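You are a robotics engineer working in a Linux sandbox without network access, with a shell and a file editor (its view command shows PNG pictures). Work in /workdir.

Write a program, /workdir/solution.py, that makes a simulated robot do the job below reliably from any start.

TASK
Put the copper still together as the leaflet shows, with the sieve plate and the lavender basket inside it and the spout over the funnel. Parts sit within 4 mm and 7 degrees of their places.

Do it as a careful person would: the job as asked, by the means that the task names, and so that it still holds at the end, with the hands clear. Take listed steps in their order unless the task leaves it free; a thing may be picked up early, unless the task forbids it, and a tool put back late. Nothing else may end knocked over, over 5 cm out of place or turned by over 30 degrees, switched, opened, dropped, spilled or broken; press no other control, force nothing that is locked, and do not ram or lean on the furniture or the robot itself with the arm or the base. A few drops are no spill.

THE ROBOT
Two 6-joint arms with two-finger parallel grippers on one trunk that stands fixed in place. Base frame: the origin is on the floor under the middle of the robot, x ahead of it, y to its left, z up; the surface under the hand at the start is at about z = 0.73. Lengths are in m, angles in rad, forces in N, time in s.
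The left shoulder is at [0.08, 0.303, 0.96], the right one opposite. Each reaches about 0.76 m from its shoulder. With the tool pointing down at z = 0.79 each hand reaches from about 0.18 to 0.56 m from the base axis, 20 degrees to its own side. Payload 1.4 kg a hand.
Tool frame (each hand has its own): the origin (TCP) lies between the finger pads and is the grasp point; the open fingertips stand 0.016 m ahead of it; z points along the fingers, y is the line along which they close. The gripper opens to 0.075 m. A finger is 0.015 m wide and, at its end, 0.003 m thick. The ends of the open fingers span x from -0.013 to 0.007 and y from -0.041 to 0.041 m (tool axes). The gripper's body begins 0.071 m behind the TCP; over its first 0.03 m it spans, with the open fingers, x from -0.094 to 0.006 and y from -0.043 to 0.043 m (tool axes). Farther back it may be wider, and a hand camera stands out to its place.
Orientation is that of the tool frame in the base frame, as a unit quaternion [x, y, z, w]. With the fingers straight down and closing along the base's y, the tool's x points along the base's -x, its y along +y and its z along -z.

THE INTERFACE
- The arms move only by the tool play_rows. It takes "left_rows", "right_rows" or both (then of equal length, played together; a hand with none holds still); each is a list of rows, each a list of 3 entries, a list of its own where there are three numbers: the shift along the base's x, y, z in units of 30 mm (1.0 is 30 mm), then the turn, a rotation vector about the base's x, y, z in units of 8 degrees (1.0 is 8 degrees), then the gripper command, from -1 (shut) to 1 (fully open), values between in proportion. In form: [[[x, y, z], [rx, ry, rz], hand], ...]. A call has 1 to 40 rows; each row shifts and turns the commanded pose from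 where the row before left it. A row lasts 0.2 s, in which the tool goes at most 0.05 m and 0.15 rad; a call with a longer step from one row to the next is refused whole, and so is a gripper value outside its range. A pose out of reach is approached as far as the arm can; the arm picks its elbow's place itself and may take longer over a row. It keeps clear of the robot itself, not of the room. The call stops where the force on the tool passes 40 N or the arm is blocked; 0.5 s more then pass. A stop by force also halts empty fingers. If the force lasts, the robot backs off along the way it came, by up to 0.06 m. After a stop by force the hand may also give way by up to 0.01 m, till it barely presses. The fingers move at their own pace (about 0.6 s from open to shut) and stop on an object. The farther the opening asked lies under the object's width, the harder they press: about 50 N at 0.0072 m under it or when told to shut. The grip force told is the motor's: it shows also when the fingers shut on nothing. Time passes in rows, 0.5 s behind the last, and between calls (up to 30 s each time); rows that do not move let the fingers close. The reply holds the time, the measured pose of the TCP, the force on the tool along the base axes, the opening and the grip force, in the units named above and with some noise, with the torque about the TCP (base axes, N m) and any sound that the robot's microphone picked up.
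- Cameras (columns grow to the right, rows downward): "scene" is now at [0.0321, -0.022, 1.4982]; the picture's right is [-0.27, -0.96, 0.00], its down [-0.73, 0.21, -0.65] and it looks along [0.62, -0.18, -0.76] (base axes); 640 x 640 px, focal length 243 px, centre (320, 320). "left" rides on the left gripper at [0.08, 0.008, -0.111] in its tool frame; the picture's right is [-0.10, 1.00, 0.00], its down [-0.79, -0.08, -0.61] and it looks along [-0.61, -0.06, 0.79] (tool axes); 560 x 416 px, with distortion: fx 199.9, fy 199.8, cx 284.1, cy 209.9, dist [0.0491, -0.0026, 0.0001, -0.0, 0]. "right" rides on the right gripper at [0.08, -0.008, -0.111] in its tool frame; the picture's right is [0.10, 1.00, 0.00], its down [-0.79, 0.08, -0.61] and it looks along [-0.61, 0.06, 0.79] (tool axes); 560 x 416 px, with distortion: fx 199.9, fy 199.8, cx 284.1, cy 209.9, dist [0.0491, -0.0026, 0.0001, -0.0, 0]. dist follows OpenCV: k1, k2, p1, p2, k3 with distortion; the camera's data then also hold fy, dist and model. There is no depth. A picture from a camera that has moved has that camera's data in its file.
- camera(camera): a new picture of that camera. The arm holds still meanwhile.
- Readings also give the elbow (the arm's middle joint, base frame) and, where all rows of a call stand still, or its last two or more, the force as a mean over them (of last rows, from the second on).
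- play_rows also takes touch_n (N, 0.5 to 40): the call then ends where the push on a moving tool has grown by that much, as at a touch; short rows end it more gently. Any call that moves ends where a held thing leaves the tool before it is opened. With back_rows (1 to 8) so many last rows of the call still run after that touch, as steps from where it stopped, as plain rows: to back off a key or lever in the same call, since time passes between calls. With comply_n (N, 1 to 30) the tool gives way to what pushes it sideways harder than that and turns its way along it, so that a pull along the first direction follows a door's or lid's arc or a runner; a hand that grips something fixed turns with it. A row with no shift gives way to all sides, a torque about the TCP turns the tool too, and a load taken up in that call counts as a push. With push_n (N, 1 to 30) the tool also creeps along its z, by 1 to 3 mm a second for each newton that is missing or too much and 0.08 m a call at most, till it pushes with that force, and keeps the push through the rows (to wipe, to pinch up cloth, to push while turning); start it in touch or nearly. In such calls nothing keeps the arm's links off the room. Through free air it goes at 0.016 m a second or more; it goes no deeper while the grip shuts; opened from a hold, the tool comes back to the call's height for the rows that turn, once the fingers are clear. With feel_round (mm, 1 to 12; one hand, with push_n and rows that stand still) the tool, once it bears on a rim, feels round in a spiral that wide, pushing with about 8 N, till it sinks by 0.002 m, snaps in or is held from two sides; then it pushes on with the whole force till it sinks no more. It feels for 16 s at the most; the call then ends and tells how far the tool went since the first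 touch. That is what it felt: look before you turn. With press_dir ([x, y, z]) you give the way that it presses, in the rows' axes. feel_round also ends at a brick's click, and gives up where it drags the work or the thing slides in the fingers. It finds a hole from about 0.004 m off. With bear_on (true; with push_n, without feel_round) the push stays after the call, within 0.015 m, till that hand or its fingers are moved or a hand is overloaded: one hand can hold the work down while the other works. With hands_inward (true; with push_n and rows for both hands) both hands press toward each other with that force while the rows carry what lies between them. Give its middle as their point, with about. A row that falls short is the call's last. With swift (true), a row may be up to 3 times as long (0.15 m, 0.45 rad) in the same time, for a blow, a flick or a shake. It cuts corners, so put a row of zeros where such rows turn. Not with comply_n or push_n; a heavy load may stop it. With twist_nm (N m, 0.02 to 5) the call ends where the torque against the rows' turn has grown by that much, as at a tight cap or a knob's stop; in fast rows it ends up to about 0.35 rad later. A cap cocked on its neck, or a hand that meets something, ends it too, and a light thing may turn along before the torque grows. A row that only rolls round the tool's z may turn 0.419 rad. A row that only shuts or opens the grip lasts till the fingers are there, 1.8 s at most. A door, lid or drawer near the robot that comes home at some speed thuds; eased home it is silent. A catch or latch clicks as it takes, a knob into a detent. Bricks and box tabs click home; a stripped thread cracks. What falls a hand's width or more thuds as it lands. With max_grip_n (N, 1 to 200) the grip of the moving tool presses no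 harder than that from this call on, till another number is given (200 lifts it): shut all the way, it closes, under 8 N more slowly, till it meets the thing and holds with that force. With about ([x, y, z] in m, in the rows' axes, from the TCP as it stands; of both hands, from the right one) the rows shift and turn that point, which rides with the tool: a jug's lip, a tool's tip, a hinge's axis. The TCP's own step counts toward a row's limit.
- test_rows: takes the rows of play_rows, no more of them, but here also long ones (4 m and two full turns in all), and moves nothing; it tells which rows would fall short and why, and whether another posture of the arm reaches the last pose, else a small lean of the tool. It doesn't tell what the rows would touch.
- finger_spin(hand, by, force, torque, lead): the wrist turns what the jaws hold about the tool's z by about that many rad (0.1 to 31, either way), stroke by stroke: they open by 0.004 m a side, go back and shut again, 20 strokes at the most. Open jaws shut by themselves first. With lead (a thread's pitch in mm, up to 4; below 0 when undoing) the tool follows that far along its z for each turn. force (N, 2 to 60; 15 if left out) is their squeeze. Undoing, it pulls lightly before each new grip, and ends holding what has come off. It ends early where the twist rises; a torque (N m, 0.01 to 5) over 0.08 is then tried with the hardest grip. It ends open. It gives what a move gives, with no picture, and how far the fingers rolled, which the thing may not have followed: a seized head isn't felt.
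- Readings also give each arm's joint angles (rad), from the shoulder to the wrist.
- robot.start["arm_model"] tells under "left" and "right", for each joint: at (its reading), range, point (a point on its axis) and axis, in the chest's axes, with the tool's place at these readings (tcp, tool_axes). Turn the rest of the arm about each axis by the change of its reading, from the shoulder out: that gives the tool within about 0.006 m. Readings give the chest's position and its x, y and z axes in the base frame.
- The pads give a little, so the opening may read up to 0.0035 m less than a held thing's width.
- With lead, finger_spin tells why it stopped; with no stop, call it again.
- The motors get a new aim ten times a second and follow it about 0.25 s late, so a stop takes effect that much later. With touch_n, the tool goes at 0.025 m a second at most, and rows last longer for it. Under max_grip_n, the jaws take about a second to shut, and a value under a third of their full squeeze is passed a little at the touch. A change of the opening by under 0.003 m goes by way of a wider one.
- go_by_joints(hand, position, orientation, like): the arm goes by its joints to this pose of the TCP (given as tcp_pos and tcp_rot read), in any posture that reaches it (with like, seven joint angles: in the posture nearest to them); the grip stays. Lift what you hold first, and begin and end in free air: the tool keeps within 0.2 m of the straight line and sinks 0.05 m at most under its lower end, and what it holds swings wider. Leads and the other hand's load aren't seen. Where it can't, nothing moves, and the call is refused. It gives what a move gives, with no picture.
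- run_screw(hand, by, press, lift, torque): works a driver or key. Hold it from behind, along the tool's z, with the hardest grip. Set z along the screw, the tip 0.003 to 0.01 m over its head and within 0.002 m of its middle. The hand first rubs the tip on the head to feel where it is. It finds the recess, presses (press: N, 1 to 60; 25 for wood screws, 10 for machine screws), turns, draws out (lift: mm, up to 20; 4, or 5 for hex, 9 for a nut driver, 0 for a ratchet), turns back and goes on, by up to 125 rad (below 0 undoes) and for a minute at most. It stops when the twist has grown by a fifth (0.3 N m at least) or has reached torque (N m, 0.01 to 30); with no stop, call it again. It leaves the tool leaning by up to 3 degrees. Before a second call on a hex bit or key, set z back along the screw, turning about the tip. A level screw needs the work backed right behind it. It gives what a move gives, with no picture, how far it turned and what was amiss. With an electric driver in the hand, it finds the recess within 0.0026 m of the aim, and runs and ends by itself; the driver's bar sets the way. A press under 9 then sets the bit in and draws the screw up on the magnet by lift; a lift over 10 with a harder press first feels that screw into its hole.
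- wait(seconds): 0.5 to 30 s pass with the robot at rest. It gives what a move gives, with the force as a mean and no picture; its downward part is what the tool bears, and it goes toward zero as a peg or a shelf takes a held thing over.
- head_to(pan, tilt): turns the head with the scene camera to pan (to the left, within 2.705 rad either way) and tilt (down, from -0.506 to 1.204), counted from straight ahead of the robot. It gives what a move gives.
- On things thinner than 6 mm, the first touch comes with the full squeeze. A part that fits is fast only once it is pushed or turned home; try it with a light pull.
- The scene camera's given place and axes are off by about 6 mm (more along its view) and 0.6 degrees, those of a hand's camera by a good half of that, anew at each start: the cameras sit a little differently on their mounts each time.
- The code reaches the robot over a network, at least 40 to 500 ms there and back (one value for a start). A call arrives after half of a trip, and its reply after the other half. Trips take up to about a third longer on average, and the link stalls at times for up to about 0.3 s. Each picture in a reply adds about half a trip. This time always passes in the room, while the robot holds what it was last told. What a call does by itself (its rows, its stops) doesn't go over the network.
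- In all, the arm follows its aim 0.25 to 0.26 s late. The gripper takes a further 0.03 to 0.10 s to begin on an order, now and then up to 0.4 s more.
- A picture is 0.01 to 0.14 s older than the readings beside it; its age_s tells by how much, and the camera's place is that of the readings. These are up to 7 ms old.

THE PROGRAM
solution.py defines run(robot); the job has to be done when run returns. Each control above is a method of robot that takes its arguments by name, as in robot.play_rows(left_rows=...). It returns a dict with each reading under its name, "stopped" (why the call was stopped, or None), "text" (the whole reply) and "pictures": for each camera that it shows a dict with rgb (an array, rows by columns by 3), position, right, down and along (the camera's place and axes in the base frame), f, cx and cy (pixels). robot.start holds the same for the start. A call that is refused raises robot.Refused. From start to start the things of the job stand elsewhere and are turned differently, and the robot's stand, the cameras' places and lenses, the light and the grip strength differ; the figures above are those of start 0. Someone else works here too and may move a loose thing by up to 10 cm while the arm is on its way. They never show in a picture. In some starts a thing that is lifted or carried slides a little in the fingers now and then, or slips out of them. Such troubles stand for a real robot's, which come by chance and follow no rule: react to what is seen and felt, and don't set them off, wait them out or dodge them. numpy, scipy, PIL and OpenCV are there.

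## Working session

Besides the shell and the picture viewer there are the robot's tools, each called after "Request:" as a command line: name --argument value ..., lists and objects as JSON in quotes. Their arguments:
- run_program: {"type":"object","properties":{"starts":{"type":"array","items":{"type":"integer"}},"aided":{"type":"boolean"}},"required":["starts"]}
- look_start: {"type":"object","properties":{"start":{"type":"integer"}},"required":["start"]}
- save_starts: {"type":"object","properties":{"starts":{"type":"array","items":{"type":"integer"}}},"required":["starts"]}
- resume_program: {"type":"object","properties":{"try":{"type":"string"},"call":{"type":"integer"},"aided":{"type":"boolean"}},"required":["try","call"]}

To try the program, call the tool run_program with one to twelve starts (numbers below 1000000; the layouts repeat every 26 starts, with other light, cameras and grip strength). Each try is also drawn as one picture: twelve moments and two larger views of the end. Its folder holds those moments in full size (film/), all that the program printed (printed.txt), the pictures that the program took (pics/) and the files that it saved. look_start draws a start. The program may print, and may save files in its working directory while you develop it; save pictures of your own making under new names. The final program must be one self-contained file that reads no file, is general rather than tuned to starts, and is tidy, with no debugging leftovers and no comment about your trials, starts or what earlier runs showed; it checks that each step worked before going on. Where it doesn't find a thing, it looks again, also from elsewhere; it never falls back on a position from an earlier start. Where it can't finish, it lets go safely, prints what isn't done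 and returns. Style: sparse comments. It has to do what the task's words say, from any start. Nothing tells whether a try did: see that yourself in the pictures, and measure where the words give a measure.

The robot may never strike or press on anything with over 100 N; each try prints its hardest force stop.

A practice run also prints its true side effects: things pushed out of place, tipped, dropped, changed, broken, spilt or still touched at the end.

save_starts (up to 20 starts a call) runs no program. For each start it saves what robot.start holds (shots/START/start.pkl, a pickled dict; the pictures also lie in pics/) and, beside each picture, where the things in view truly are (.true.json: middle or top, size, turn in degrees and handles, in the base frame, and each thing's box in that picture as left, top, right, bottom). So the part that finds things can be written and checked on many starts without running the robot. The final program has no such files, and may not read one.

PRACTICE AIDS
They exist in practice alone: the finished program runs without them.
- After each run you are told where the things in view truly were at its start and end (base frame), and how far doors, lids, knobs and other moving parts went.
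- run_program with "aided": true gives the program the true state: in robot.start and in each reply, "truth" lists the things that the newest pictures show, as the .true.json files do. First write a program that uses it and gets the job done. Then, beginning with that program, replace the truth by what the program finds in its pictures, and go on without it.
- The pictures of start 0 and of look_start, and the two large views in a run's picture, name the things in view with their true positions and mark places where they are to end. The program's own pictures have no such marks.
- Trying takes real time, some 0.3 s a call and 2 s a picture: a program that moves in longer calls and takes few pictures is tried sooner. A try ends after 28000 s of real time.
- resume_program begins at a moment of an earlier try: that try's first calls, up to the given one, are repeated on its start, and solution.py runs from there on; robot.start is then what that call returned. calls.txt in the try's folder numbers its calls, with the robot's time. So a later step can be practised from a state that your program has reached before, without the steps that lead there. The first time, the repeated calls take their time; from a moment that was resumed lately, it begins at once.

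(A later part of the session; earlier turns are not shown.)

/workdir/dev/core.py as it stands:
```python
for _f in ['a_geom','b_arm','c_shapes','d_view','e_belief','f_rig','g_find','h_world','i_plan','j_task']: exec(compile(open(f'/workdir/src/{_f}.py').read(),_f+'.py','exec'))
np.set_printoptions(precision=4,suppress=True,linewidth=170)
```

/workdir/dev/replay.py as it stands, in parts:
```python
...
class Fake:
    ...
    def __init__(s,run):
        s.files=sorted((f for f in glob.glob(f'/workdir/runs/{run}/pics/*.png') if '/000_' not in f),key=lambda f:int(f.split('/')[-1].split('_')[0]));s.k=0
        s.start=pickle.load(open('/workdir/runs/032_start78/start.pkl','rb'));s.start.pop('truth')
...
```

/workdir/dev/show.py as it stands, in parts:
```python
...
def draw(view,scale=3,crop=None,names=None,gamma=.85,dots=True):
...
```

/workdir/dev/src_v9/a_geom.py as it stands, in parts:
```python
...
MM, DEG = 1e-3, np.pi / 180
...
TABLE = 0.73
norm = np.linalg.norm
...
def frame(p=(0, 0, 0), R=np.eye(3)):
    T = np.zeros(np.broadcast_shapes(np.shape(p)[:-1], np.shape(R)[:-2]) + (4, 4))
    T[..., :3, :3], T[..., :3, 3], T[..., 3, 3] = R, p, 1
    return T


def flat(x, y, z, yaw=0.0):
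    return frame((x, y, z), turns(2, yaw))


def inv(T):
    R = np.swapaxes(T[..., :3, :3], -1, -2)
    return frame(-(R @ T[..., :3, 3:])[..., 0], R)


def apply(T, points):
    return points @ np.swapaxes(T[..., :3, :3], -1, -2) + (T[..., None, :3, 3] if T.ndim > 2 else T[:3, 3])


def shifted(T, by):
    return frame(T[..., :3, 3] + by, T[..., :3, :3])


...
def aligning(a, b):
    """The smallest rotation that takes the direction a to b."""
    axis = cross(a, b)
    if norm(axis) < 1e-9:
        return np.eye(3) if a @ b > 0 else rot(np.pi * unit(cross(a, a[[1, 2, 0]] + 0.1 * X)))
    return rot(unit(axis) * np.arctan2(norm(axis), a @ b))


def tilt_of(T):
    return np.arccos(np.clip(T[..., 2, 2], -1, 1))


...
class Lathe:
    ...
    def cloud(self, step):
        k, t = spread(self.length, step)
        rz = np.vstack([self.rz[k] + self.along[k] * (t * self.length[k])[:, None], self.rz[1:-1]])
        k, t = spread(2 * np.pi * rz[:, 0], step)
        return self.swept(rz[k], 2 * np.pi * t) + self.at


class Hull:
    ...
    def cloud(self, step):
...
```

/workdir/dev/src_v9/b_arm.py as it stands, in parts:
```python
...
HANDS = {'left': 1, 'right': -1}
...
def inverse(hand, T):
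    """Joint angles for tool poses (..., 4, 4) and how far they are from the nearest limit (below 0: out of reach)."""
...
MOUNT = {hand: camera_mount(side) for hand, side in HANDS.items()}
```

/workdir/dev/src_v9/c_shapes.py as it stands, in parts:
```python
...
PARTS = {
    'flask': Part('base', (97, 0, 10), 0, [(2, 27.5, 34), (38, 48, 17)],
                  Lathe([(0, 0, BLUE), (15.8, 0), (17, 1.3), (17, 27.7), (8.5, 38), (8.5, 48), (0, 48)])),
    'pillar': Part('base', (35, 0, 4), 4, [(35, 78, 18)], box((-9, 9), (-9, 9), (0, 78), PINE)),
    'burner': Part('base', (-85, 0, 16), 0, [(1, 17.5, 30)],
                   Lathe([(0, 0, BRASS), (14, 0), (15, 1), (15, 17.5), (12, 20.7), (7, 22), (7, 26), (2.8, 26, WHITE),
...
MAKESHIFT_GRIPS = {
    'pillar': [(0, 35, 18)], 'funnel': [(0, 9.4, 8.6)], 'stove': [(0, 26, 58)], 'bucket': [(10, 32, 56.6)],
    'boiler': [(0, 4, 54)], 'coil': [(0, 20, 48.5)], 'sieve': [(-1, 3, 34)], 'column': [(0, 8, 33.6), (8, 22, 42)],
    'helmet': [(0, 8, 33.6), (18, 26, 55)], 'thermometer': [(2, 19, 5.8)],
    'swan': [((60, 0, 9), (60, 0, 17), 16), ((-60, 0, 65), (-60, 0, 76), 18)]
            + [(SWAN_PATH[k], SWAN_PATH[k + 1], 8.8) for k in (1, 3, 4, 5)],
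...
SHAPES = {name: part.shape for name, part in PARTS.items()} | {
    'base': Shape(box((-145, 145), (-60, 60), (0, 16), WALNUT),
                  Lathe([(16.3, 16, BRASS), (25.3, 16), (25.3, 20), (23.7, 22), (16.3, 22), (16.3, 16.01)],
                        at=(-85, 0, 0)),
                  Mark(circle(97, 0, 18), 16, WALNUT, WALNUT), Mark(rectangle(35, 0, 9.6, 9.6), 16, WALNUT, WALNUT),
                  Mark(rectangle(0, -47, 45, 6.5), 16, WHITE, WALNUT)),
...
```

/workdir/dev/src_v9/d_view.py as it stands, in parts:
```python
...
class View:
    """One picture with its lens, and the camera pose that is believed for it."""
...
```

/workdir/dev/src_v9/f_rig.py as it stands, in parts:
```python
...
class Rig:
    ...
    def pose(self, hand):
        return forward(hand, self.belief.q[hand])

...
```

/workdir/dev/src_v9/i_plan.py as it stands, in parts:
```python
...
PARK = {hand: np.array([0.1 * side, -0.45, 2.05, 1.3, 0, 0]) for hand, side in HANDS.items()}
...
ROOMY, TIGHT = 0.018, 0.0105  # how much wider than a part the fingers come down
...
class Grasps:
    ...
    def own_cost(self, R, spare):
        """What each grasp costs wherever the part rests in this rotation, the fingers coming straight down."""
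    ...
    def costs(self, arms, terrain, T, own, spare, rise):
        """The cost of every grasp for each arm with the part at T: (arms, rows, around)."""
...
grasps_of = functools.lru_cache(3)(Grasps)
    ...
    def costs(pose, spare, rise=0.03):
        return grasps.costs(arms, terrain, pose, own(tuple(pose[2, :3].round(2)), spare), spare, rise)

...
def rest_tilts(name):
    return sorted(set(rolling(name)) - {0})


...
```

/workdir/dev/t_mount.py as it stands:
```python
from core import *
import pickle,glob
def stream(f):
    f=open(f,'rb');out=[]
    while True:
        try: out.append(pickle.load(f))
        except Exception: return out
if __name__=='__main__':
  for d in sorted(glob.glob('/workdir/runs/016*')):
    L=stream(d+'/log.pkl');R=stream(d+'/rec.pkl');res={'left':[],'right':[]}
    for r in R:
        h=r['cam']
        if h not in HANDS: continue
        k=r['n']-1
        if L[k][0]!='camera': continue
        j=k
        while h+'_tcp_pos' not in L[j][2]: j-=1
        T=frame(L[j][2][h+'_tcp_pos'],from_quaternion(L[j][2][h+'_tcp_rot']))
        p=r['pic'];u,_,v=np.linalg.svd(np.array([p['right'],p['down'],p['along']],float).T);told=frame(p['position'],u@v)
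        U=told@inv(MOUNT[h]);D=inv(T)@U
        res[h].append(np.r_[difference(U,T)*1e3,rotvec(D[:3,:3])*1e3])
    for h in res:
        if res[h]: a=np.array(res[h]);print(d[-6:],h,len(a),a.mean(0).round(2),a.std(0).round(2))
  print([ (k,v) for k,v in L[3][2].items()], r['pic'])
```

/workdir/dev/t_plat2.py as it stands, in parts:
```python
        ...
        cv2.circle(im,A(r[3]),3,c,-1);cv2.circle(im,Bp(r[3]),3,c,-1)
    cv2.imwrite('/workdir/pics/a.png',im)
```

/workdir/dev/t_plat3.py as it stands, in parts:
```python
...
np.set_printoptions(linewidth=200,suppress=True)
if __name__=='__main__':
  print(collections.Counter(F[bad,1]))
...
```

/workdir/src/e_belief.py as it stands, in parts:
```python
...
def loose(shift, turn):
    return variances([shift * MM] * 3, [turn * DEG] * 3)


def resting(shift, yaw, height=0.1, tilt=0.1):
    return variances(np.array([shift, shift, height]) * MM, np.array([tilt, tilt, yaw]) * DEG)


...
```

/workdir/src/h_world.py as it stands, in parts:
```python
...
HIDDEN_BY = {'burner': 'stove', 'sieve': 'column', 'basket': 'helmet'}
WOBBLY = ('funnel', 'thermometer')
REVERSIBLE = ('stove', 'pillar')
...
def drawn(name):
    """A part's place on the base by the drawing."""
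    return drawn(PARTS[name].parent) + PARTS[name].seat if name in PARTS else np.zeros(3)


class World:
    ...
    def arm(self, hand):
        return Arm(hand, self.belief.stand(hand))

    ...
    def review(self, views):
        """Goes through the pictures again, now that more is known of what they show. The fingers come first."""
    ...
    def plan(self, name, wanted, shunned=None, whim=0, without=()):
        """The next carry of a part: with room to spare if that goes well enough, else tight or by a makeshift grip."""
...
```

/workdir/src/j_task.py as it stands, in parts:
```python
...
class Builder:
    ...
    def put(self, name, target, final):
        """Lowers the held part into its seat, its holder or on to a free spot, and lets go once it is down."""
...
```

```bash
cd /workdir/dev; export OMP_NUM_THREADS=1 OPENBLAS_NUM_THREADS=1; cat ../src/e_belief.py; sed -n 1,80p spy.py
```

```text
# ---------------------------------------------------------------- estimation

def variances(*sigmas):
    return np.diag(np.concatenate([np.atleast_1d(s) for s in sigmas]) ** 2.0)


def loose(shift, turn):
    return variances([shift * MM] * 3, [turn * DEG] * 3)


def resting(shift, yaw, height=0.1, tilt=0.1):
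    return variances(np.array([shift, shift, height]) * MM, np.array([tilt, tilt, yaw]) * DEG)


def both(R):
    return np.kron(np.eye(2), R[:3, :3])


ZEROS, PLAY, GIVE, STAND, LENS = (slice(k, k + 6) for k in range(0, 30, 6))
BACKLASH, SLACK = 2.1e-3, np.array([1.8, 0.8, 1.2, 1.5, 1.2, 1.2]) * 1e-3
COMPLIANCE, USUAL_STAND = np.array([0.011, 0.009, 0.052, 0.12, 0.08, 0.002]), np.array([MM, 0, -4 * MM, 0, -DEG, 0])


def arm_prior():
    """An arm's errors, which nearly cancel at the fingertips in the middle of its working space."""
    q = inverse('left', frame((0.38, 0.3, 0.9), DOWN))[0]
    points, axes, T = chain('left', q)
    swing, A = cross(axes, T[:3, 3] - points).T, np.eye(30)
    A[STAND][:3, ZEROS], A[STAND][:3, GIVE] = -swing, -swing @ sag('left', q)
    A[STAND][:3, STAND][:, 3:] = skew(T[:3, 3] - points[0])
    return A @ variances(np.array([1, 1.2, 1.5, 3, 2.5, 2.5]) * DEG, SLACK, [0.004, 0.005, 0.015, 0.04, 0.05, 0.006],
                         np.array([4, 3, 3]) * MM, np.array([0.5, 0.5, 0.01]) * DEG,
                         np.array([3, 3, 5]) * MM, [0.3 * DEG] * 3) @ A.T


ARM_PRIOR = arm_prior()
ARM_UPSET = 0.1 * ARM_PRIOR + variances([0] * 6, [1.3 * DEG] * 6, [0] * 18)
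HEAD_PRIOR = variances(np.array([6, 6, 12]) * MM, [0.8 * DEG] * 3)


def model_error(shape, T, view):
    """How wrong a fit may be however many edges it has. Size tells little of distance, and ovals little of pitch."""
    if shape in FINGERS.values():
        return lever(T[:3, 3]) @ loose(0.4, 6) @ lever(T[:3, 3]).T
    centre = apply(T, shape.centre)
    sight = centre - view.pose[:3, 3]
    cov = variances([0.08 * MM + 4e-4 * norm(sight)] * 3, [0.15 * MM / shape.radius] * 3)
    cov[:3, :3] += np.outer(sight, sight) * (0.7 * MM / shape.girth) ** 2
    pitch = cross(unit(sight), T[:3, 2])
    cov[3:, 3:] += np.outer(pitch, pitch) * (2.5 * DEG * (0.021 / shape.radius) ** 2) ** 2
    return lever(centre) @ cov @ lever(centre).T


class Belief:
    """One Kalman filter over the arms' errors (joint zeros, play, sag, camera mount) and the poses of all things."""

    def __init__(self):
        self.error = {'left': np.zeros(30), 'right': np.zeros(30), 'scene': np.zeros(6)}
        self.q = {hand: np.zeros(6) for hand in HANDS}
        self.lag = {hand: 0.0 for hand in HANDS}
        self.pose, self.holder, self.slot, self.start, self.cov = {}, {}, {}, {}, np.zeros((0, 0))
        self.last_seen = {}
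        self.forget_certainty()

    def forget_certainty(self):
        """Makes room for going through the same pictures again, without drifting from the nominal robot."""
        priors = {'left': ARM_PRIOR, 'right': ARM_PRIOR, 'scene': HEAD_PRIOR}
        if self.start:
            self.correct(-sum(self.cov[:, self.slot[name]] @ np.linalg.solve(prior, self.start[name])
                              for name, prior in priors.items()))
        for name, prior in priors.items():
            self.reset(name, prior)
            self.error[name][PLAY] = 0
            self.start[name] = self.error[name].copy()

    def reset(self, name, cov):
        if name not in self.slot:
            self.slot[name] = slice(len(self.cov), len(self.cov) + len(cov))
            self.cov = np.pad(self.cov, (0, len(cov)))
        s = self.slot[name]
        self.cov[s], self.cov[:, s] = 0, 0
        self.cov[s, s] = cov

    def put(self, name, T, cov):
        self.pose[name] = T
        self.holder.pop(name, None)
        self.reset(name, cov)

    def drop(self, name):
        self.last_seen[name] = self.world(name)
        del self.pose[name]
        self.holder.pop(name, None)

    def loosen(self, name, cov):
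        self.cov[self.slot[name], self.slot[name]] += cov

    def loosen_together(self, names, cov):
        """These resting things may have moved as one, by a twist about the first of them."""
        A = np.zeros((len(self.cov), 6))
        for name in names:
            A[self.slot[name]] = lever((self.pose[names[0]] - self.pose[name])[:3, 3])
        self.cov += A @ cov @ A.T

    def advance(self, hand, q):
        """Takes a new joint reading. The first joint lags by its backlash; other play is forgotten with distance."""
        keep = np.exp(-norm(q - self.q[hand]) / 0.3)
        s = np.arange(PLAY.start, PLAY.stop) + self.slot[hand].start
        self.lag[hand] = np.clip(self.lag[hand] + self.q[hand][0] - q[0], -BACKLASH, BACKLASH)
        self.q[hand] = q
        self.error[hand][PLAY] *= keep
        self.cov[s] *= keep
        self.cov[:, s] *= keep
        self.cov[s, s] += (1 - keep ** 2) * SLACK ** 2

    def bend(self, hand, q):
        e = self.error[hand]
        return e[ZEROS] + e[PLAY] + sag(hand, q) @ (COMPLIANCE + e[GIVE]) + self.lag[hand] * np.eye(6)[0]

    def joints(self, hand):
        return self.q[hand] + self.bend(hand, self.q[hand])

    def reading_for(self, hand, joints):
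        q = joints
        for _ in range(3):
            q = joints - self.bend(hand, q)
        return q

    def stand(self, hand):
        """Where the arm is really mounted, as a motion of its nominal place."""
        return nudged(frame(root(hand)), USUAL_STAND + self.error[hand][STAND]) @ frame(-root(hand))

    def tool(self, hand):
        return self.stand(hand) @ forward(hand, self.joints(hand))

    def lens(self, name):
        e = self.error[name][-6:]
        return frame(e[:3], rot(e[3:]))

    def world(self, name):
        return self.tool(self.holder[name]) @ self.pose[name] if name in self.holder else self.pose[name]

    def camera(self, view):
        return (self.tool(view.name) @ MOUNT[view.name] if view.name in HANDS else view.told) @ self.lens(view.name)

    def tool_jacobian(self, hand):
        points, axes, _ = chain(hand, self.joints(hand))
        stand = self.stand(hand)
        points, axes = apply(stand, points), axes @ stand[:3, :3].T
        S = np.vstack([cross(points, axes).T, axes.T])
        A = np.zeros((6, len(self.cov)))
        A[:, self.slot[hand]] = np.hstack([S, S, S @ sag(hand, self.q[hand]), lever(points[0]), np.zeros((6, 6))])
        return A

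    def camera_jacobian(self, view):
        A = self.tool_jacobian(view.name) if view.name in HANDS else np.zeros((6, len(self.cov)))
        stop = self.slot[view.name].stop
        A[:, stop - 6:stop] = lever(view.pose[:3, 3]) @ both(view.pose)
        return A

    def jacobian(self, name):
        """How the state twists a thing, or a hand, about the world's origin."""
        if name in HANDS:
            return self.tool_jacobian(name)
        hand = self.holder.get(name)
        A = self.tool_jacobian(hand) if hand else np.zeros((6, len(self.cov)))
        A[:, self.slot[name]] = lever(self.world(name)[:3, 3]) @ (both(self.tool(hand)) if hand else np.eye(6))
        return A

    def hand_over(self, name, hand):
        """From now on the thing rides with this hand, or rests in the world if there is none."""
        T, A = self.world(name), self.jacobian(name)
        A = lever(-T[:3, 3]) @ (A - self.tool_jacobian(hand) if hand else A)
        self.holder.pop(name, None)
        if hand:
            self.holder[name] = hand
            T, A = inv(self.tool(hand)) @ T, both(self.tool(hand)).T @ A
        F = np.eye(len(self.cov))
        F[self.slot[name]] = A
        self.pose[name], self.cov = T, F @ self.cov @ F.T

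    def correct(self, step):
        for name, s in self.slot.items():
            if name in self.error:
                self.error[name] += step[s]
            elif name in self.pose:
                self.pose[name] = nudged(self.pose[name], step[s])

    def measure(self, A, miss, noise):
        gain = np.linalg.solve(A @ self.cov @ A.T + noise, A @ self.cov).T
        self.cov = self.cov - gain @ A @ self.cov
        self.cov = (self.cov + self.cov.T) / 2
        self.correct(gain @ miss)

    def expect(self, name, T, noise, parent=None):
        """A thing should be at this pose, which is as uncertain as its parent's."""
        now, A = self.world(name), self.jacobian(name) - (self.jacobian(parent) if parent else 0)
        self.measure(lever(-now[:3, 3]) @ A, difference(T, now), noise)

    def centre_in_grip(self, name, point):
        """This point of a held thing lies midway between the pads."""
        T, A = self.pose[name], np.zeros((1, len(self.cov)))
        A[0, self.slot[name]] = np.r_[Y, cross(T[:3, :3] @ point, Y)]
        self.loosen(name, np.outer(A[0, self.slot[name]], A[0, self.slot[name]]) * (2 * MM) ** 2)
        self.measure(A, -apply(T, point)[1:2], variances(0.25 * MM))

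    def observe(self, view, layout):
        """Fits all things to the edges of a picture. `layout` lists name, shape and pose of what may be in it."""
        identity, total, seen = np.eye(len(self.cov)), np.zeros(len(self.cov)), {}
        for lap in range(4):
            view.pose, view.blockers = self.camera(view), layout(view)
            camera, groups = self.camera_jacobian(view), []
            for name, shape, T in view.blockers:
                owner = name.split(':')[0]
                if name.endswith(':') or not view.may_show(shape, T):
                    continue
                outline = Outline(view, shape, T, name)
                if len(outline) >= 8:
                    A = self.jacobian(owner) - camera
                    doubt = np.sqrt(dot(outline.jacobian @ (A @ self.cov @ A.T), outline.jacobian))
                    doubt = np.minimum(doubt, (20, 2, 1, 1)[lap])
                    outline.search(min(int(3 + 2.5 * doubt.max()), 50), 4 if lap else 6)
                    groups.append((name, outline, A, doubt, model_error(shape, T, view)))
            if not groups:
                return {}
            step = np.zeros(len(self.cov))
            around = [g for g in groups if g[0] in self.pose and g[0] not in self.holder] or groups
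            if lap == 0 and np.median(np.concatenate([g[3] for g in around])) > 2.5:
                step, ease = self.best_guess(around), (0.3, 0.2, 0.15, 0.1)
            else:
                ease = (1, 0.7, 0.5, 0.35, 0.2, 0.1, 0, 0, 0)
            for share in ease:
                H, b = np.zeros_like(identity), np.zeros(len(identity))
                for name, outline, A, doubt, floor in groups:
                    J, blur = outline.jacobian, np.hypot(0.6, share * doubt)
                    moved = J @ (A @ step)
                    sure, miss = outline.match(moved, blur)
                    weighted = J.T * sure / blur ** 2
                    damp = np.linalg.inv(np.eye(6) + weighted @ J @ floor)
                    H += A.T @ (damp @ weighted @ J) @ A
                    b += A.T @ (damp @ weighted @ (miss + moved + J @ (A @ total)))
                posterior = np.linalg.solve(identity + self.cov @ H, self.cov)
                step = posterior @ b - total
            self.correct(step)
            total += step
            moves = {g[0]: g[1].jacobian @ (g[2] @ step) for g in groups}
            seen = {g[0]: (g[1].support(moves[g[0]]), g[1].weight.sum()) for g in groups}
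            if max(np.percentile(abs(m), 80) for m in moves.values()) < 1.2 and ease[-1] == 0:
                break
        self.cov = (posterior + posterior.T) / 2
        view.pose, view.blockers = self.camera(view), layout(view)
        return seen

    def best_guess(self, groups):
        """Searches the poses of the chief thing before the camera for the one at which all edges fit best."""
        chief = max(groups, key=lambda g: np.minimum(g[3], 8) @ g[1].weight)[2]
        spread_ = chief @ self.cov @ chief.T + 1e-12 * np.eye(6)
        gain = self.cov @ chief.T @ np.linalg.inv(spread_)
        every = max(sum(len(g[1]) for g in groups) // 400, 1)
        J = np.vstack([g[1].jacobian @ (g[2] @ gain) for g in groups])[::every]
        found = np.vstack([g[1].found for g in groups])[::every]
        trust = np.vstack([g[1].trust * g[1].weight[:, None] for g in groups])[::every]
        rng, factor, offsets = np.random.default_rng(0), np.linalg.cholesky(spread_), np.arange(-60, 61)
        _, scales, axes = np.linalg.svd(J @ factor, full_matrices=False)
        factor, guesses = factor @ axes.T, 1.3 * rng.normal(size=(8000, 6))
        for blur, keep in ((6, 200), (4.5, 100), (3, 50), (2, 30), (1.5, 20), (1.2, 1)):
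            table = (trust[..., None] * np.exp(-0.5 * ((found[..., None] - offsets) / blur) ** 2)).max(1)
            moved = np.clip(np.rint(guesses @ (J @ factor).T).astype(int) + 60, 0, 120)
            score = table[np.arange(len(J)), moved].sum(1) - 0.5 * dot(guesses, guesses)
            best, jitter = guesses[np.argsort(-score)[:keep]], blur / np.hypot(3 * scales / np.sqrt(len(J)), 2 * blur)
            guesses = np.vstack([best, np.repeat(best, 20, 0) + jitter * rng.normal(size=(20 * keep, 6))])
        return gain @ factor @ best[0]
from core import *
import pickle,time,traceback,resource
from shapes0 import NAMES,truth_pose
from show import draw
class Spy:
    def __init__(s,r): s.r=r;s.Refused=r.Refused;s.start=r.start;s.truth={};pickle.dump(r.start,open('start.pkl','wb'));s.fresh={};s.log=open('log.pkl','wb');s.absorb(r.start);s.n=0
    def absorb(s,r):
        if r.get('truth'):
            s.fresh={NAMES.get(t['name'],t['name']):t for t in r['truth']};s.truth.update(s.fresh)
    def __getattr__(s,n):
        def f(**k):
            r=getattr(s.r,n)(**k);s.n+=1
            if n=='camera': s.absorb(r);s.last=r
            pickle.dump((n,k,{a:b for a,b in r.items() if a not in('pictures','truth')}),s.log);s.log.flush()
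            return r
        return f
class Dev(Builder):
    def __init__(s,robot):
        s.spy=Spy(robot);s.out=open('notes.txt','w');s.rec=open('rec.pkl','wb');s.t0=time.time();super().__init__(s.spy)
    def look(s,c): s.last_view=super().look(c);return s.last_view
    def say(s,*a): print(*a,file=s.out,flush=True)
    def note(s,tag,name,view=None,err=None):
        B=s.belief;h=B.holder.get(name) or (view.name if view is not None and view.name in HANDS else None)
        o='%3d %-8s %-9s'%(s.spy.n,name,tag)
        if err is not None: o+=' e%s'%' '.join('%.1f'%x for x in err[:3]*1e3)+' r%.1f'%(norm(err[3:])/DEG)
        if h: o+=' F%s w%.0f'%(' '.join('%.0f'%x for x in s.rig.reading[h+'_contact_force']),s.rig.width(h)*1e3)
        if view is not None:
            par=PARTS[name].parent if name in PARTS else 'base';F=s.spy.fresh
            o+=' | '+' '.join('%s %.2f/%d'%(n[:4],*view.seen[n]) for n in (name,par) if n in view.seen)
            low=['%s %.2f/%d'%(n,*v) for n,v in view.seen.items() if v[0]<.33 and v[1]>30 and n in PARTS and n!=name]
            if name in F and name in B.pose:
                mid=lambda n:np.array([{'bucket':.0185,'swan':-.0005}.get(n,0),0,F[n]['size'][2]/2])
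                ref=par if par in F and par in B.pose and norm(np.array(F[name]['centre'])-F[par]['centre'])<.15 else None
                if ref:
                    tru=np.array(F[name]['centre'])-F[par]['centre'];bel=apply(B.world(name),mid(name))-apply(B.world(par),mid(par))
                    o+=' | true %s t%d b-t %s t%.1f'%(' '.join('%.0f'%x for x in tru*1e3),F[name]['tilt'],' '.join('%.1f'%x for x in (bel-tru)*1e3),tilt_of(B.world(name))/DEG)
                else: o+=' | abs t%d b-t %s t%.1f'%(F[name]['tilt'],' '.join('%.1f'%x for x in (apply(B.world(name),mid(name))-F[name]['centre'])*1e3),tilt_of(B.world(name))/DEG)
            if low: o+=' LOW '+', '.join(low)
            cv2.imwrite('v%03d_%s_%s.jpg'%(s.spy.n,name,tag.split()[0]),draw(view,2)[::-1,::-1] if view.name in HANDS else draw(view,2))
            pickle.dump(dict(n=s.spy.n,tag=tag,name=name,pic={k:v for k,v in s.spy.last['pictures'][view.name].items() if k!='rgb'},cam=view.name,pose=view.pose,width=view.width,q=view.q,white=view.white,things={n:B.world(n) for n in B.pose},holder=dict(B.holder),tools={h:B.tool(h) for h in HANDS},truth=dict(s.spy.fresh),seen=view.seen),s.rec);s.rec.flush()
        if s.world.relocks: o+=' RELOCK '+' '.join(s.world.relocks);s.world.relocks.clear()
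        s.say(o)
    def finish(s):
        F=s.spy.truth;G=truth_pose(F['base']);o=''
        for n in PARTS:
            if n not in F: continue
            c=apply(G,drawn(n)+np.array([{'bucket':.0185,'swan':-.0005}.get(n,0),0,F[n]['size'][2]/2]));e=(F[n]['centre']-c)*1e3
            y=wrap(F[n]['yaw']-F['base']['yaw'],360/PARTS[n].ways) if PARTS[n].ways else 0
            o+=' %s%.1f'%(n[:2],norm(e))+('t%d'%F[n]['tilt'] if F[n]['tilt']>1 else '')+('y%d'%y if abs(y)>1 else '')+('z%.0f'%e[2] if abs(e[2])>1.6 else '')
        s.say('999 FINAL'+o)
        print('calls',s.spy.n,'real %.0f cpu %.0f mem %d'%(time.time()-s.t0,time.process_time(),resource.getrusage(0).ru_maxrss/1e3))
def go(robot,cls=Dev):
    d=cls(robot)
    try: d.build()
    except Exception: print(traceback.format_exc()[-700:])
    d.finish()
class Dropper(Dev):
    """practice only: lets go of some parts half way, to exercise the recovery"""
    def __init__(s,robot,names):
        super().__init__(robot);s.rng=np.random.default_rng(int(robot.start['pictures']['scene']['rgb'].sum()));s.todo=set(names(s.rng));follow=s.rig.follow
        def f(hand,route,*a,**k):
            n=s.held(hand)
            if n not in s.todo: return follow(hand,route,*a,**k)
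            s.todo.discard(n);q=s.belief.q[hand];follow(hand,[q+(route[0]-q)*s.rng.uniform(.15,.7)])
            s.note('DROP at %s'%s.belief.world(n)[:3,3].round(2),n);s.rig.set_opening(hand,min(s.rig.width(hand)+.03,OPEN),still=4);s.rig.set_opening(hand,0,still=5)
            return follow(hand,route,*a,**k)
        s.rig.follow=f
```

```bash
cd /workdir/dev; export OMP_NUM_THREADS=1 OPENBLAS_NUM_THREADS=1; cat > t_coil.py <<'E'
from spy import *
import glob,json
def load(run,a,b,widths=0.03):
    vs=[]
    for f in sorted(glob.glob(f'/workdir/runs/{run}/pics/*.png'),key=lambda f:int(f.split('/')[-1].split('_')[0])):
        n,c=f.split('/')[-1][:-4].split('_');n=int(n)
        if a<=n<=b and c in HANDS:
            p=json.load(open(f[:-3]+'json'));p['rgb']=cv2.imread(f)[...,::-1];v=View(c,p);v.n=n
            v.q={h:PARK[h] for h in HANDS};v.q[c]=inverse(c,v.told@inv(MOUNT[c]))[0];v.width={h:widths for h in HANDS};vs.append(v)
    return vs
if __name__=='__main__':
    w=World();B=w.belief
    G=flat(0.389,-0.035,TABLE,-27*DEG);B.put('base',G,resting(2,1))
    for n in PARTS:
        if n!='thermometer': B.put(n,G@frame(drawn(n)),loose(1,1))
    vs=[v for v in load('033_start87',686,760,0.034) if v.name=='right']
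    w.review(vs);w.review(vs)
    for v in vs:
        print(v.n,' '.join('%s %.2f/%d'%(n[:4],*v.seen[n]) for n in ('coil','bucket','swan','helmet','base') if n in v.seen))
    cv2.imwrite('/workdir/pics/a.png',np.vstack([np.hstack([draw(v,3)[150:800,500:1150] for v in vs[k:k+3]]) for k in (0,3)]))
E
python t_coil.py
```

```text
686 coil 0.30/33 buck 0.53/126 swan 0.58/119 helm 0.66/78 base 0.46/196
688 coil 0.20/71 buck 0.65/179 swan 0.45/176 helm 0.59/67 base 0.42/142
690 coil 0.24/74 buck 0.60/208 swan 0.27/107 base 0.55/229
692 coil 0.29/48 buck 0.58/170 swan 0.48/187 helm 0.55/97 base 0.38/238
694 coil 0.25/66 buck 0.22/188 swan 0.27/109 helm 0.29/76 base 0.25/91
696 coil 0.19/28 buck 0.38/179 swan 0.13/111 helm 0.17/27 base 0.49/234
699 coil 0.27/64 buck 0.64/185 swan 0.25/86 helm 0.41/36 base 0.41/257
701 coil 0.28/40 buck 0.52/141 swan 0.29/65 helm 0.22/54 base 0.21/367
703 coil 0.18/56 buck 0.52/158 swan 0.17/65 helm 0.27/19 base 0.40/275
711 buck 0.13/26 swan 0.05/11 helm 0.12/87 base 0.26/306
713 helm 0.34/11 base 0.37/72
715 
717 buck 0.06/96 base 0.07/121
727 coil 0.29/51 buck 0.58/181 swan 0.45/169 helm 0.57/96 base 0.36/302
729 coil 0.27/66 buck 0.61/193 swan 0.31/87 helm 0.49/38 base 0.41/249
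731 coil 0.22/53 buck 0.50/136 swan 0.16/52 base 0.35/358
733 coil 0.19/31 buck 0.51/140 swan 0.45/46 helm 0.35/112 base 0.38/289
742 coil 0.21/11 buck 0.42/58 helm 0.34/27 base 0.37/251
744 base 0.16/140
746 base 0.09/81
748 coil 0.16/26 buck 0.22/125 base 0.25/158
757 coil 0.34/53 buck 0.59/182 swan 0.51/170 helm 0.56/98 base 0.37/300
759 coil 0.25/65 buck 0.62/193 swan 0.31/87 helm 0.49/37 base 0.42/249
```

View /workdir/pics/a.png

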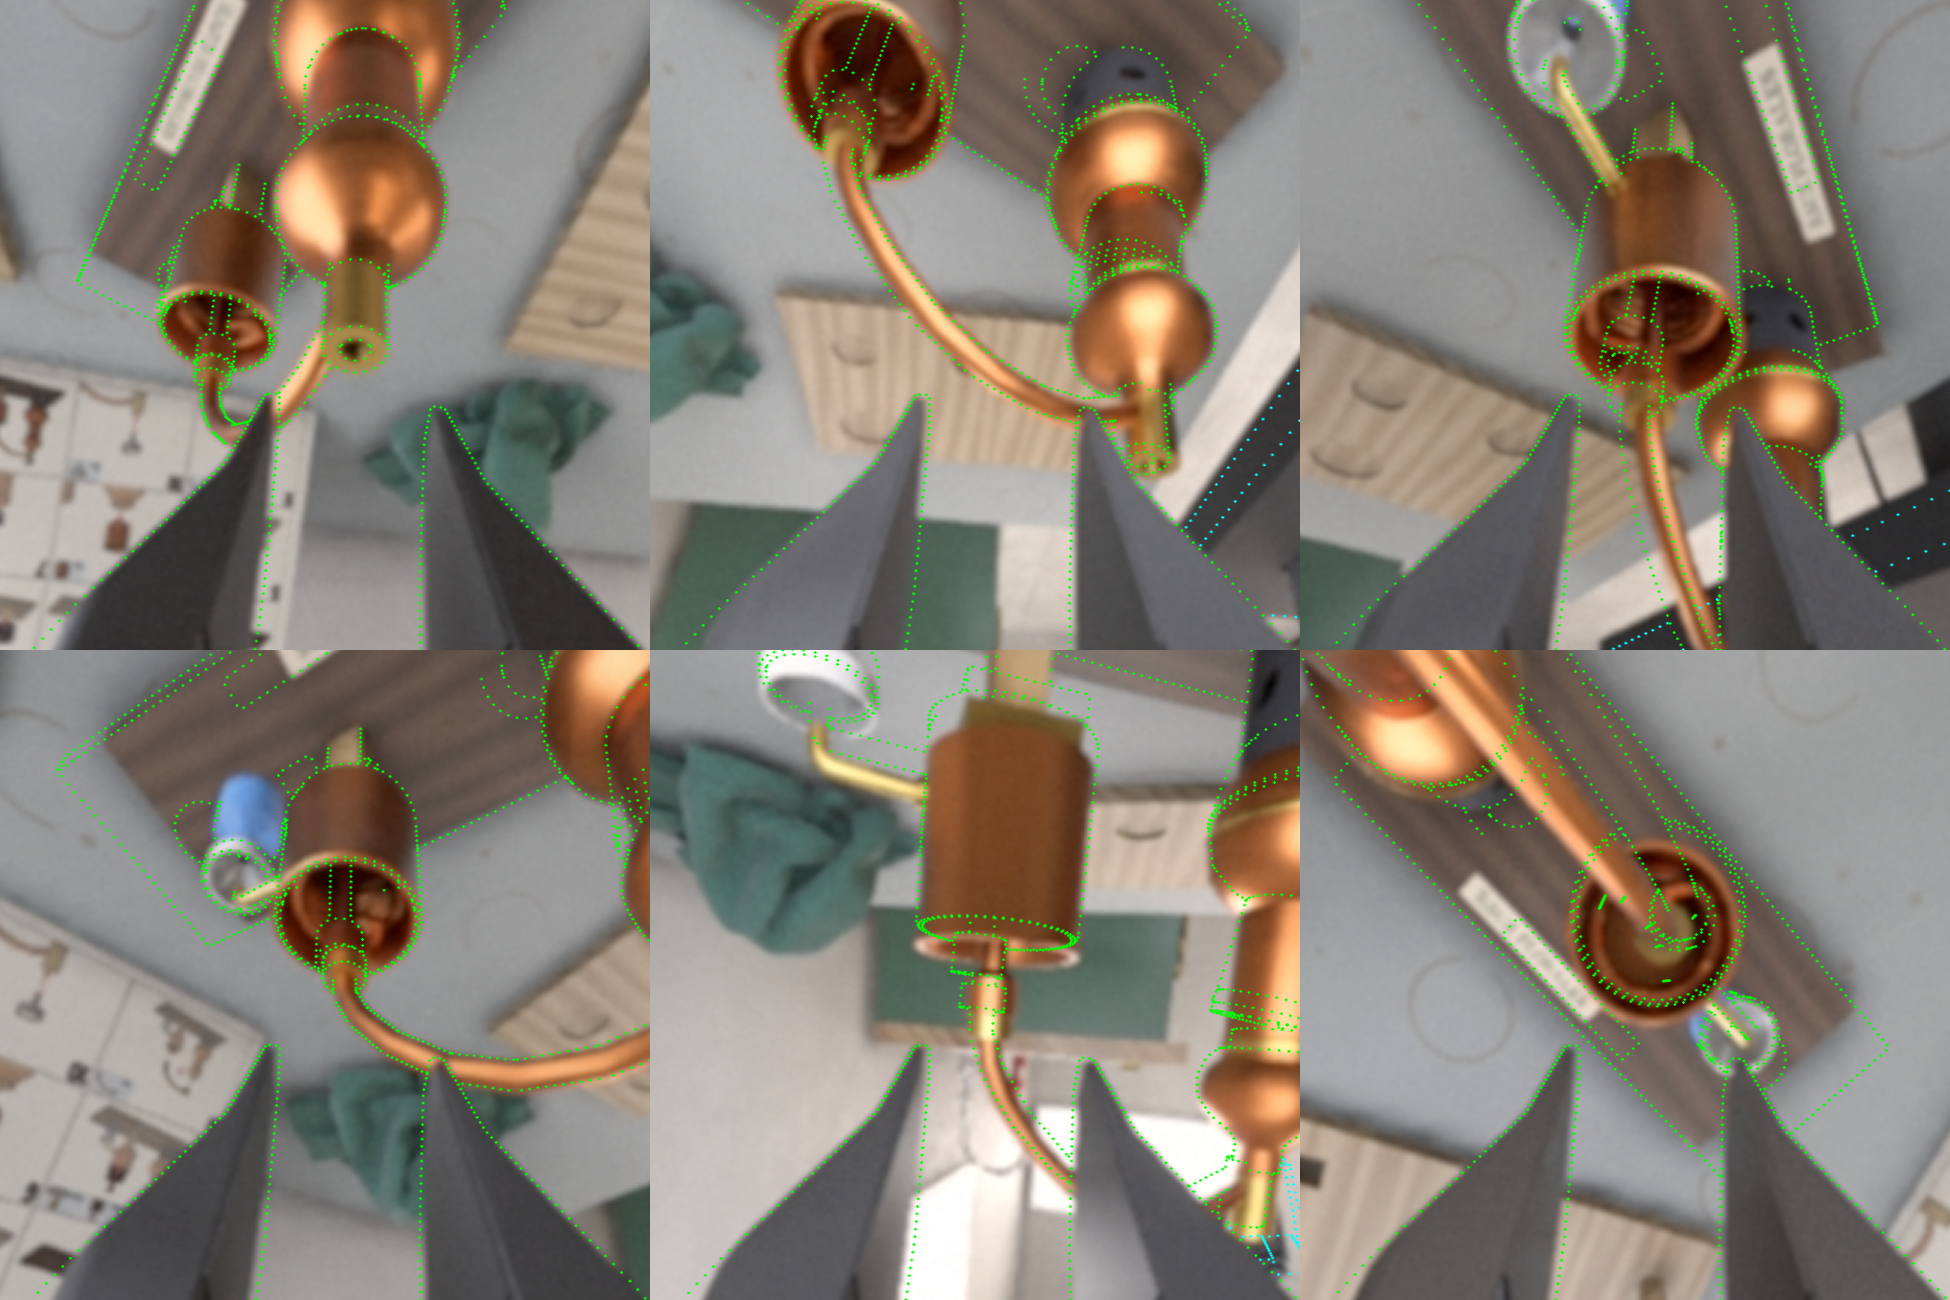

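```bash
cd /workdir/dev; export OMP_NUM_THREADS=1 OPENBLAS_NUM_THREADS=1; cat > t_sup.py <<'E'
from spy import *
from t_mount import stream
import glob
S=collections.defaultdict(list);C=[]
for d in sorted(glob.glob('/workdir/runs/02[4-9]*')+glob.glob('/workdir/runs/030*')):
    if not glob.glob(d+'/rec.pkl'): continue
    R=list(stream(d+'/rec.pkl'));per=collections.defaultdict(list)
    for r in R:
        G=r['things'].get('base')
        if G is None: continue
        home=lambda n: n in r['things'] and n not in r['holder'] and norm(r['things'][n][:3,3]-apply(G,drawn(n)))<.005
        for n in PARTS:
            if home(n) and n in r['seen']:
                key=n+('+swan' if n=='coil' and home('swan') else '')
                if (r['name']==n and r['tag'].split()[0] in('left','inspect')) or key=='coil+swan': per[key].append(r['seen'][n])
    for k,v in per.items():
        v=np.array(v)
        if v[:,1].sum()>0: S[k].append((v[:,0]@v[:,1]/v[:,1].sum(),d[-11:],v[v[:,1]>30,0].min(initial=1)))
for k,v in S.items():
    v.sort();print('%-12s n%d med %.2f'%(k,len(v),v[len(v)//2][0]),' '.join('%.2f(%s,%.2f)'%(a,b[:3]+b[-2:],c) for a,b,c in v[:5]))
E
python t_sup.py
```

```text
flask        n45 med 0.73 0.49(/02t2,0.07) 0.64(/02t2,0.52) 0.67(02420,0.67) 0.67(02962,0.67) 0.68(02741,0.62)
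pillar       n44 med 0.73 0.40(02965,0.05) 0.41(/02t2,0.11) 0.42(02966,0.10) 0.58(02963,0.55) 0.60(/02t6,0.20)
burner       n44 med 0.60 0.49(02743,0.46) 0.50(02965,0.48) 0.52(03073,0.49) 0.54(02966,0.49) 0.55(03074,0.48)
funnel       n44 med 0.75 0.67(02966,0.54) 0.67(02963,0.52) 0.68(03063,0.60) 0.70(02525,0.61) 0.71(02410,0.68)
stove        n44 med 0.65 0.59(02959,0.58) 0.60(/02t2,0.57) 0.61(/02t2,0.61) 0.61(02524,0.59) 0.61(02525,0.58)
bucket       n44 med 0.64 0.55(02963,0.54) 0.55(03063,0.53) 0.56(02959,0.51) 0.60(02410,0.56) 0.61(/02t6,0.59)
boiler       n41 med 0.67 0.60(02524,0.56) 0.61(02416,0.56) 0.62(02525,0.54) 0.63(02959,0.58) 0.63(03073,0.63)
coil         n41 med 0.56 0.43(02525,0.38) 0.50(02610,0.47) 0.50(03061,0.50) 0.51(02970,0.50) 0.52(/02t6,0.48)
sieve        n41 med 0.52 0.41(02965,0.37) 0.43(02734,0.34) 0.43(03063,0.43) 0.44(02410,0.27) 0.45(03071,0.45)
column       n39 med 0.62 0.52(02965,0.45) 0.55(03073,0.49) 0.55(02734,0.47) 0.57(02524,0.56) 0.59(/02t6,0.49)
basket       n39 med 0.55 0.47(02970,0.41) 0.48(/02t6,0.46) 0.49(03072,0.47) 0.50(02524,0.41) 0.50(02410,0.38)
helmet       n38 med 0.67 0.60(02423,0.58) 0.60(02525,0.56) 0.60(02963,0.59) 0.61(03074,0.58) 0.61(02734,0.56)
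swan         n33 med 0.68 0.59(02418,0.51) 0.59(02728,0.42) 0.60(02423,0.48) 0.60(02525,0.55) 0.62(02966,0.61)
coil+swan    n33 med 0.44 0.35(02729,0.28) 0.36(03063,0.29) 0.36(02963,0.25) 0.36(02423,0.25) 0.36(02969,0.23)
thermometer  n33 med 0.64 0.56(02525,0.45) 0.57(02966,0.51) 0.57(02965,0.46) 0.58(02969,0.47) 0.58(02970,0.37)
```

```bash
cd /workdir/dev; export OMP_NUM_THREADS=1 OPENBLAS_NUM_THREADS=1; cp -r ../src src_v10; cat > t_edge.py <<'E'
from spy import *
from t_mount import stream
R=[r for r in stream('/tmp/rp89/rec.pkl') if r['n']>=702 and 'thermometer' in r['things']]
r=R[0];T=r['things']['thermometer'];print(r['n'],T.round(3),tilt_of(T)/DEG,apply(T,SHAPES['thermometer'].centre),rest_tilts('thermometer'), r['things']['table'][:3,3]-SHAPES['table'].cloud.max(0))
print(PARTS['thermometer'],MAKESHIFT_GRIPS.get('thermometer'))
w=World()
for n,U in r['things'].items(): w.belief.put(n,U,loose(1,1))
w.seated=set(PARTS)-{'thermometer'}
for dx in (0,0.005,0.01,0.02,0.03):
    w.belief.pose['thermometer']=shifted(T,dx*X);t=time.time()
    p=w.plan('thermometer',True);print(dx,p and (p.cost,p.hand,p.final,p.spare,p.grasp[:3,2].round(2)),time.time()-t)
    terrain=w.terrain(['thermometer']);g=grasps_of('thermometer',True);U=w.belief.pose['thermometer']
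    own=g.own_cost(aligning(U[2,:3],Z),TIGHT);c=g.costs([w.arm(h) for h in HANDS],terrain,U,own,TIGHT,0.03);print('   finite own',np.isfinite(own).sum(),'take',np.isfinite(c).sum((1,2)),c.min())
E
python t_edge.py; sed -n 1,12p ../src/a_geom.py; grep -n "def fit" -A32 ../src/g_find.py
```

```text
702 [[-0.003  1.    -0.013  0.559]
 [-0.039 -0.013 -0.999 -0.49 ]
 [-0.999 -0.002  0.04   0.744]
 [ 0.     0.     0.     1.   ]] 87.7356446765551 [ 0.5586 -0.5055  0.7441] [np.int64(64), np.int64(90), np.int64(180)] [ 0.129  -0.5054  0.7308]
<core.Part object at 0x7fe1710e3310> [(2, 19, 5.8)]
0 (np.float32(38.322014), 'right', False, 0.018, array([ 0.19, -0.67, -0.71])) 19.335370779037476
   finite own 678 take [0 5] 16.459698
0.005 (np.float32(43.69783), 'right', False, 0.018, array([ 0.22, -0.54, -0.82])) 20.420408725738525
   finite own 678 take [0 1] 23.501146
0.01 (np.float32(43.728455), 'right', False, 0.018, array([ 0.22, -0.54, -0.82])) 17.9913010597229
   finite own 678 take [0 1] 23.53177
0.02 (np.float32(51.260155), 'right', False, 0.0105, array([ 0.32, -0.54, -0.78])) 16.47341227531433
   finite own 678 take [0 0] inf
0.03 None 0.3820374011993408
   finite own 678 take [0 0] inf
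"""Assembles the copper still: model-based vision, self-calibration, regrasp planning and guarded insertion."""
import collections
import contextlib
import copy
import functools
import itertools

import cv2
import numpy as np
from scipy.sparse.csgraph import dijkstra
from scipy.spatial import ConvexHull

72:def fit(shape, T, prior, views):
73-    """Refines a pose on the edges of several views. Returns it with its support and the number of edges behind that."""
74-    total, firm = np.zeros(6), np.linalg.inv(prior)
75-    for reach, blurs in ((6, (3, 2, 1.5)), (3, (1.5, 1, 0.8)), (2, (0.8, 0.7))):
76-        outlines = [o.search(reach) for o in (Outline(view, shape, T) for view in views) if len(o)]
77-        slopes, step = [o.jacobian @ lever(apply(T, shape.centre)) for o in outlines], np.zeros(6)
78-        for blur in blurs:
79-            H, b = firm.copy(), -firm @ (total + step)
80-            for outline, J in zip(outlines, slopes):
81-                sure, miss = outline.match(J @ step, blur)
82-                H, b = H + 0.5 * (J.T * sure) @ J / blur ** 2, b + 0.5 * (J.T * sure) @ miss / blur ** 2
83-            step += np.linalg.solve(H, b)
84-        T, total = nudged(T @ frame(shape.centre), step) @ frame(-shape.centre), total + step
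85-    weight = sum(o.weight.sum() for o in outlines)
86-    return T, sum(o.match(J @ step, 0.8)[0].sum() for o, J in zip(outlines, slopes)) / (weight + 10), weight
87-
88-
89-def seeds(shape, clues, places, count, tried=()):
90-    """The most promising of these places (x, y, level, 3) for the middle of a shape."""
91-    values, shares = zip(*(c.interest(shape, places) for c in clues))
92-    score = (np.sum(np.multiply(values, shares), 0) / (np.sum(shares, 0) + 0.7)).max(2)
93-    score = cv2.GaussianBlur(score, (0, 0), 70 * shape.radius, borderType=cv2.BORDER_CONSTANT)
94-    found = []
95-    while len(found) < count and score.max() > 0:
96-        best = places[np.unravel_index(score.argmax(), score.shape)][0, :2]
97-        score[norm(places[:, :, 0, :2] - best, axis=-1) < 0.015 + min(shape.radius / 3, 0.02)] = 0
98-        if all(norm(best - spot) > 0.008 for spot in tried):
99-            found.append(best)
100-    return found
101-
102-
103-def ground_map(clues, places, worth, unexplained=True):
104-    """The mean worth of the colours that the views show at these places."""
```

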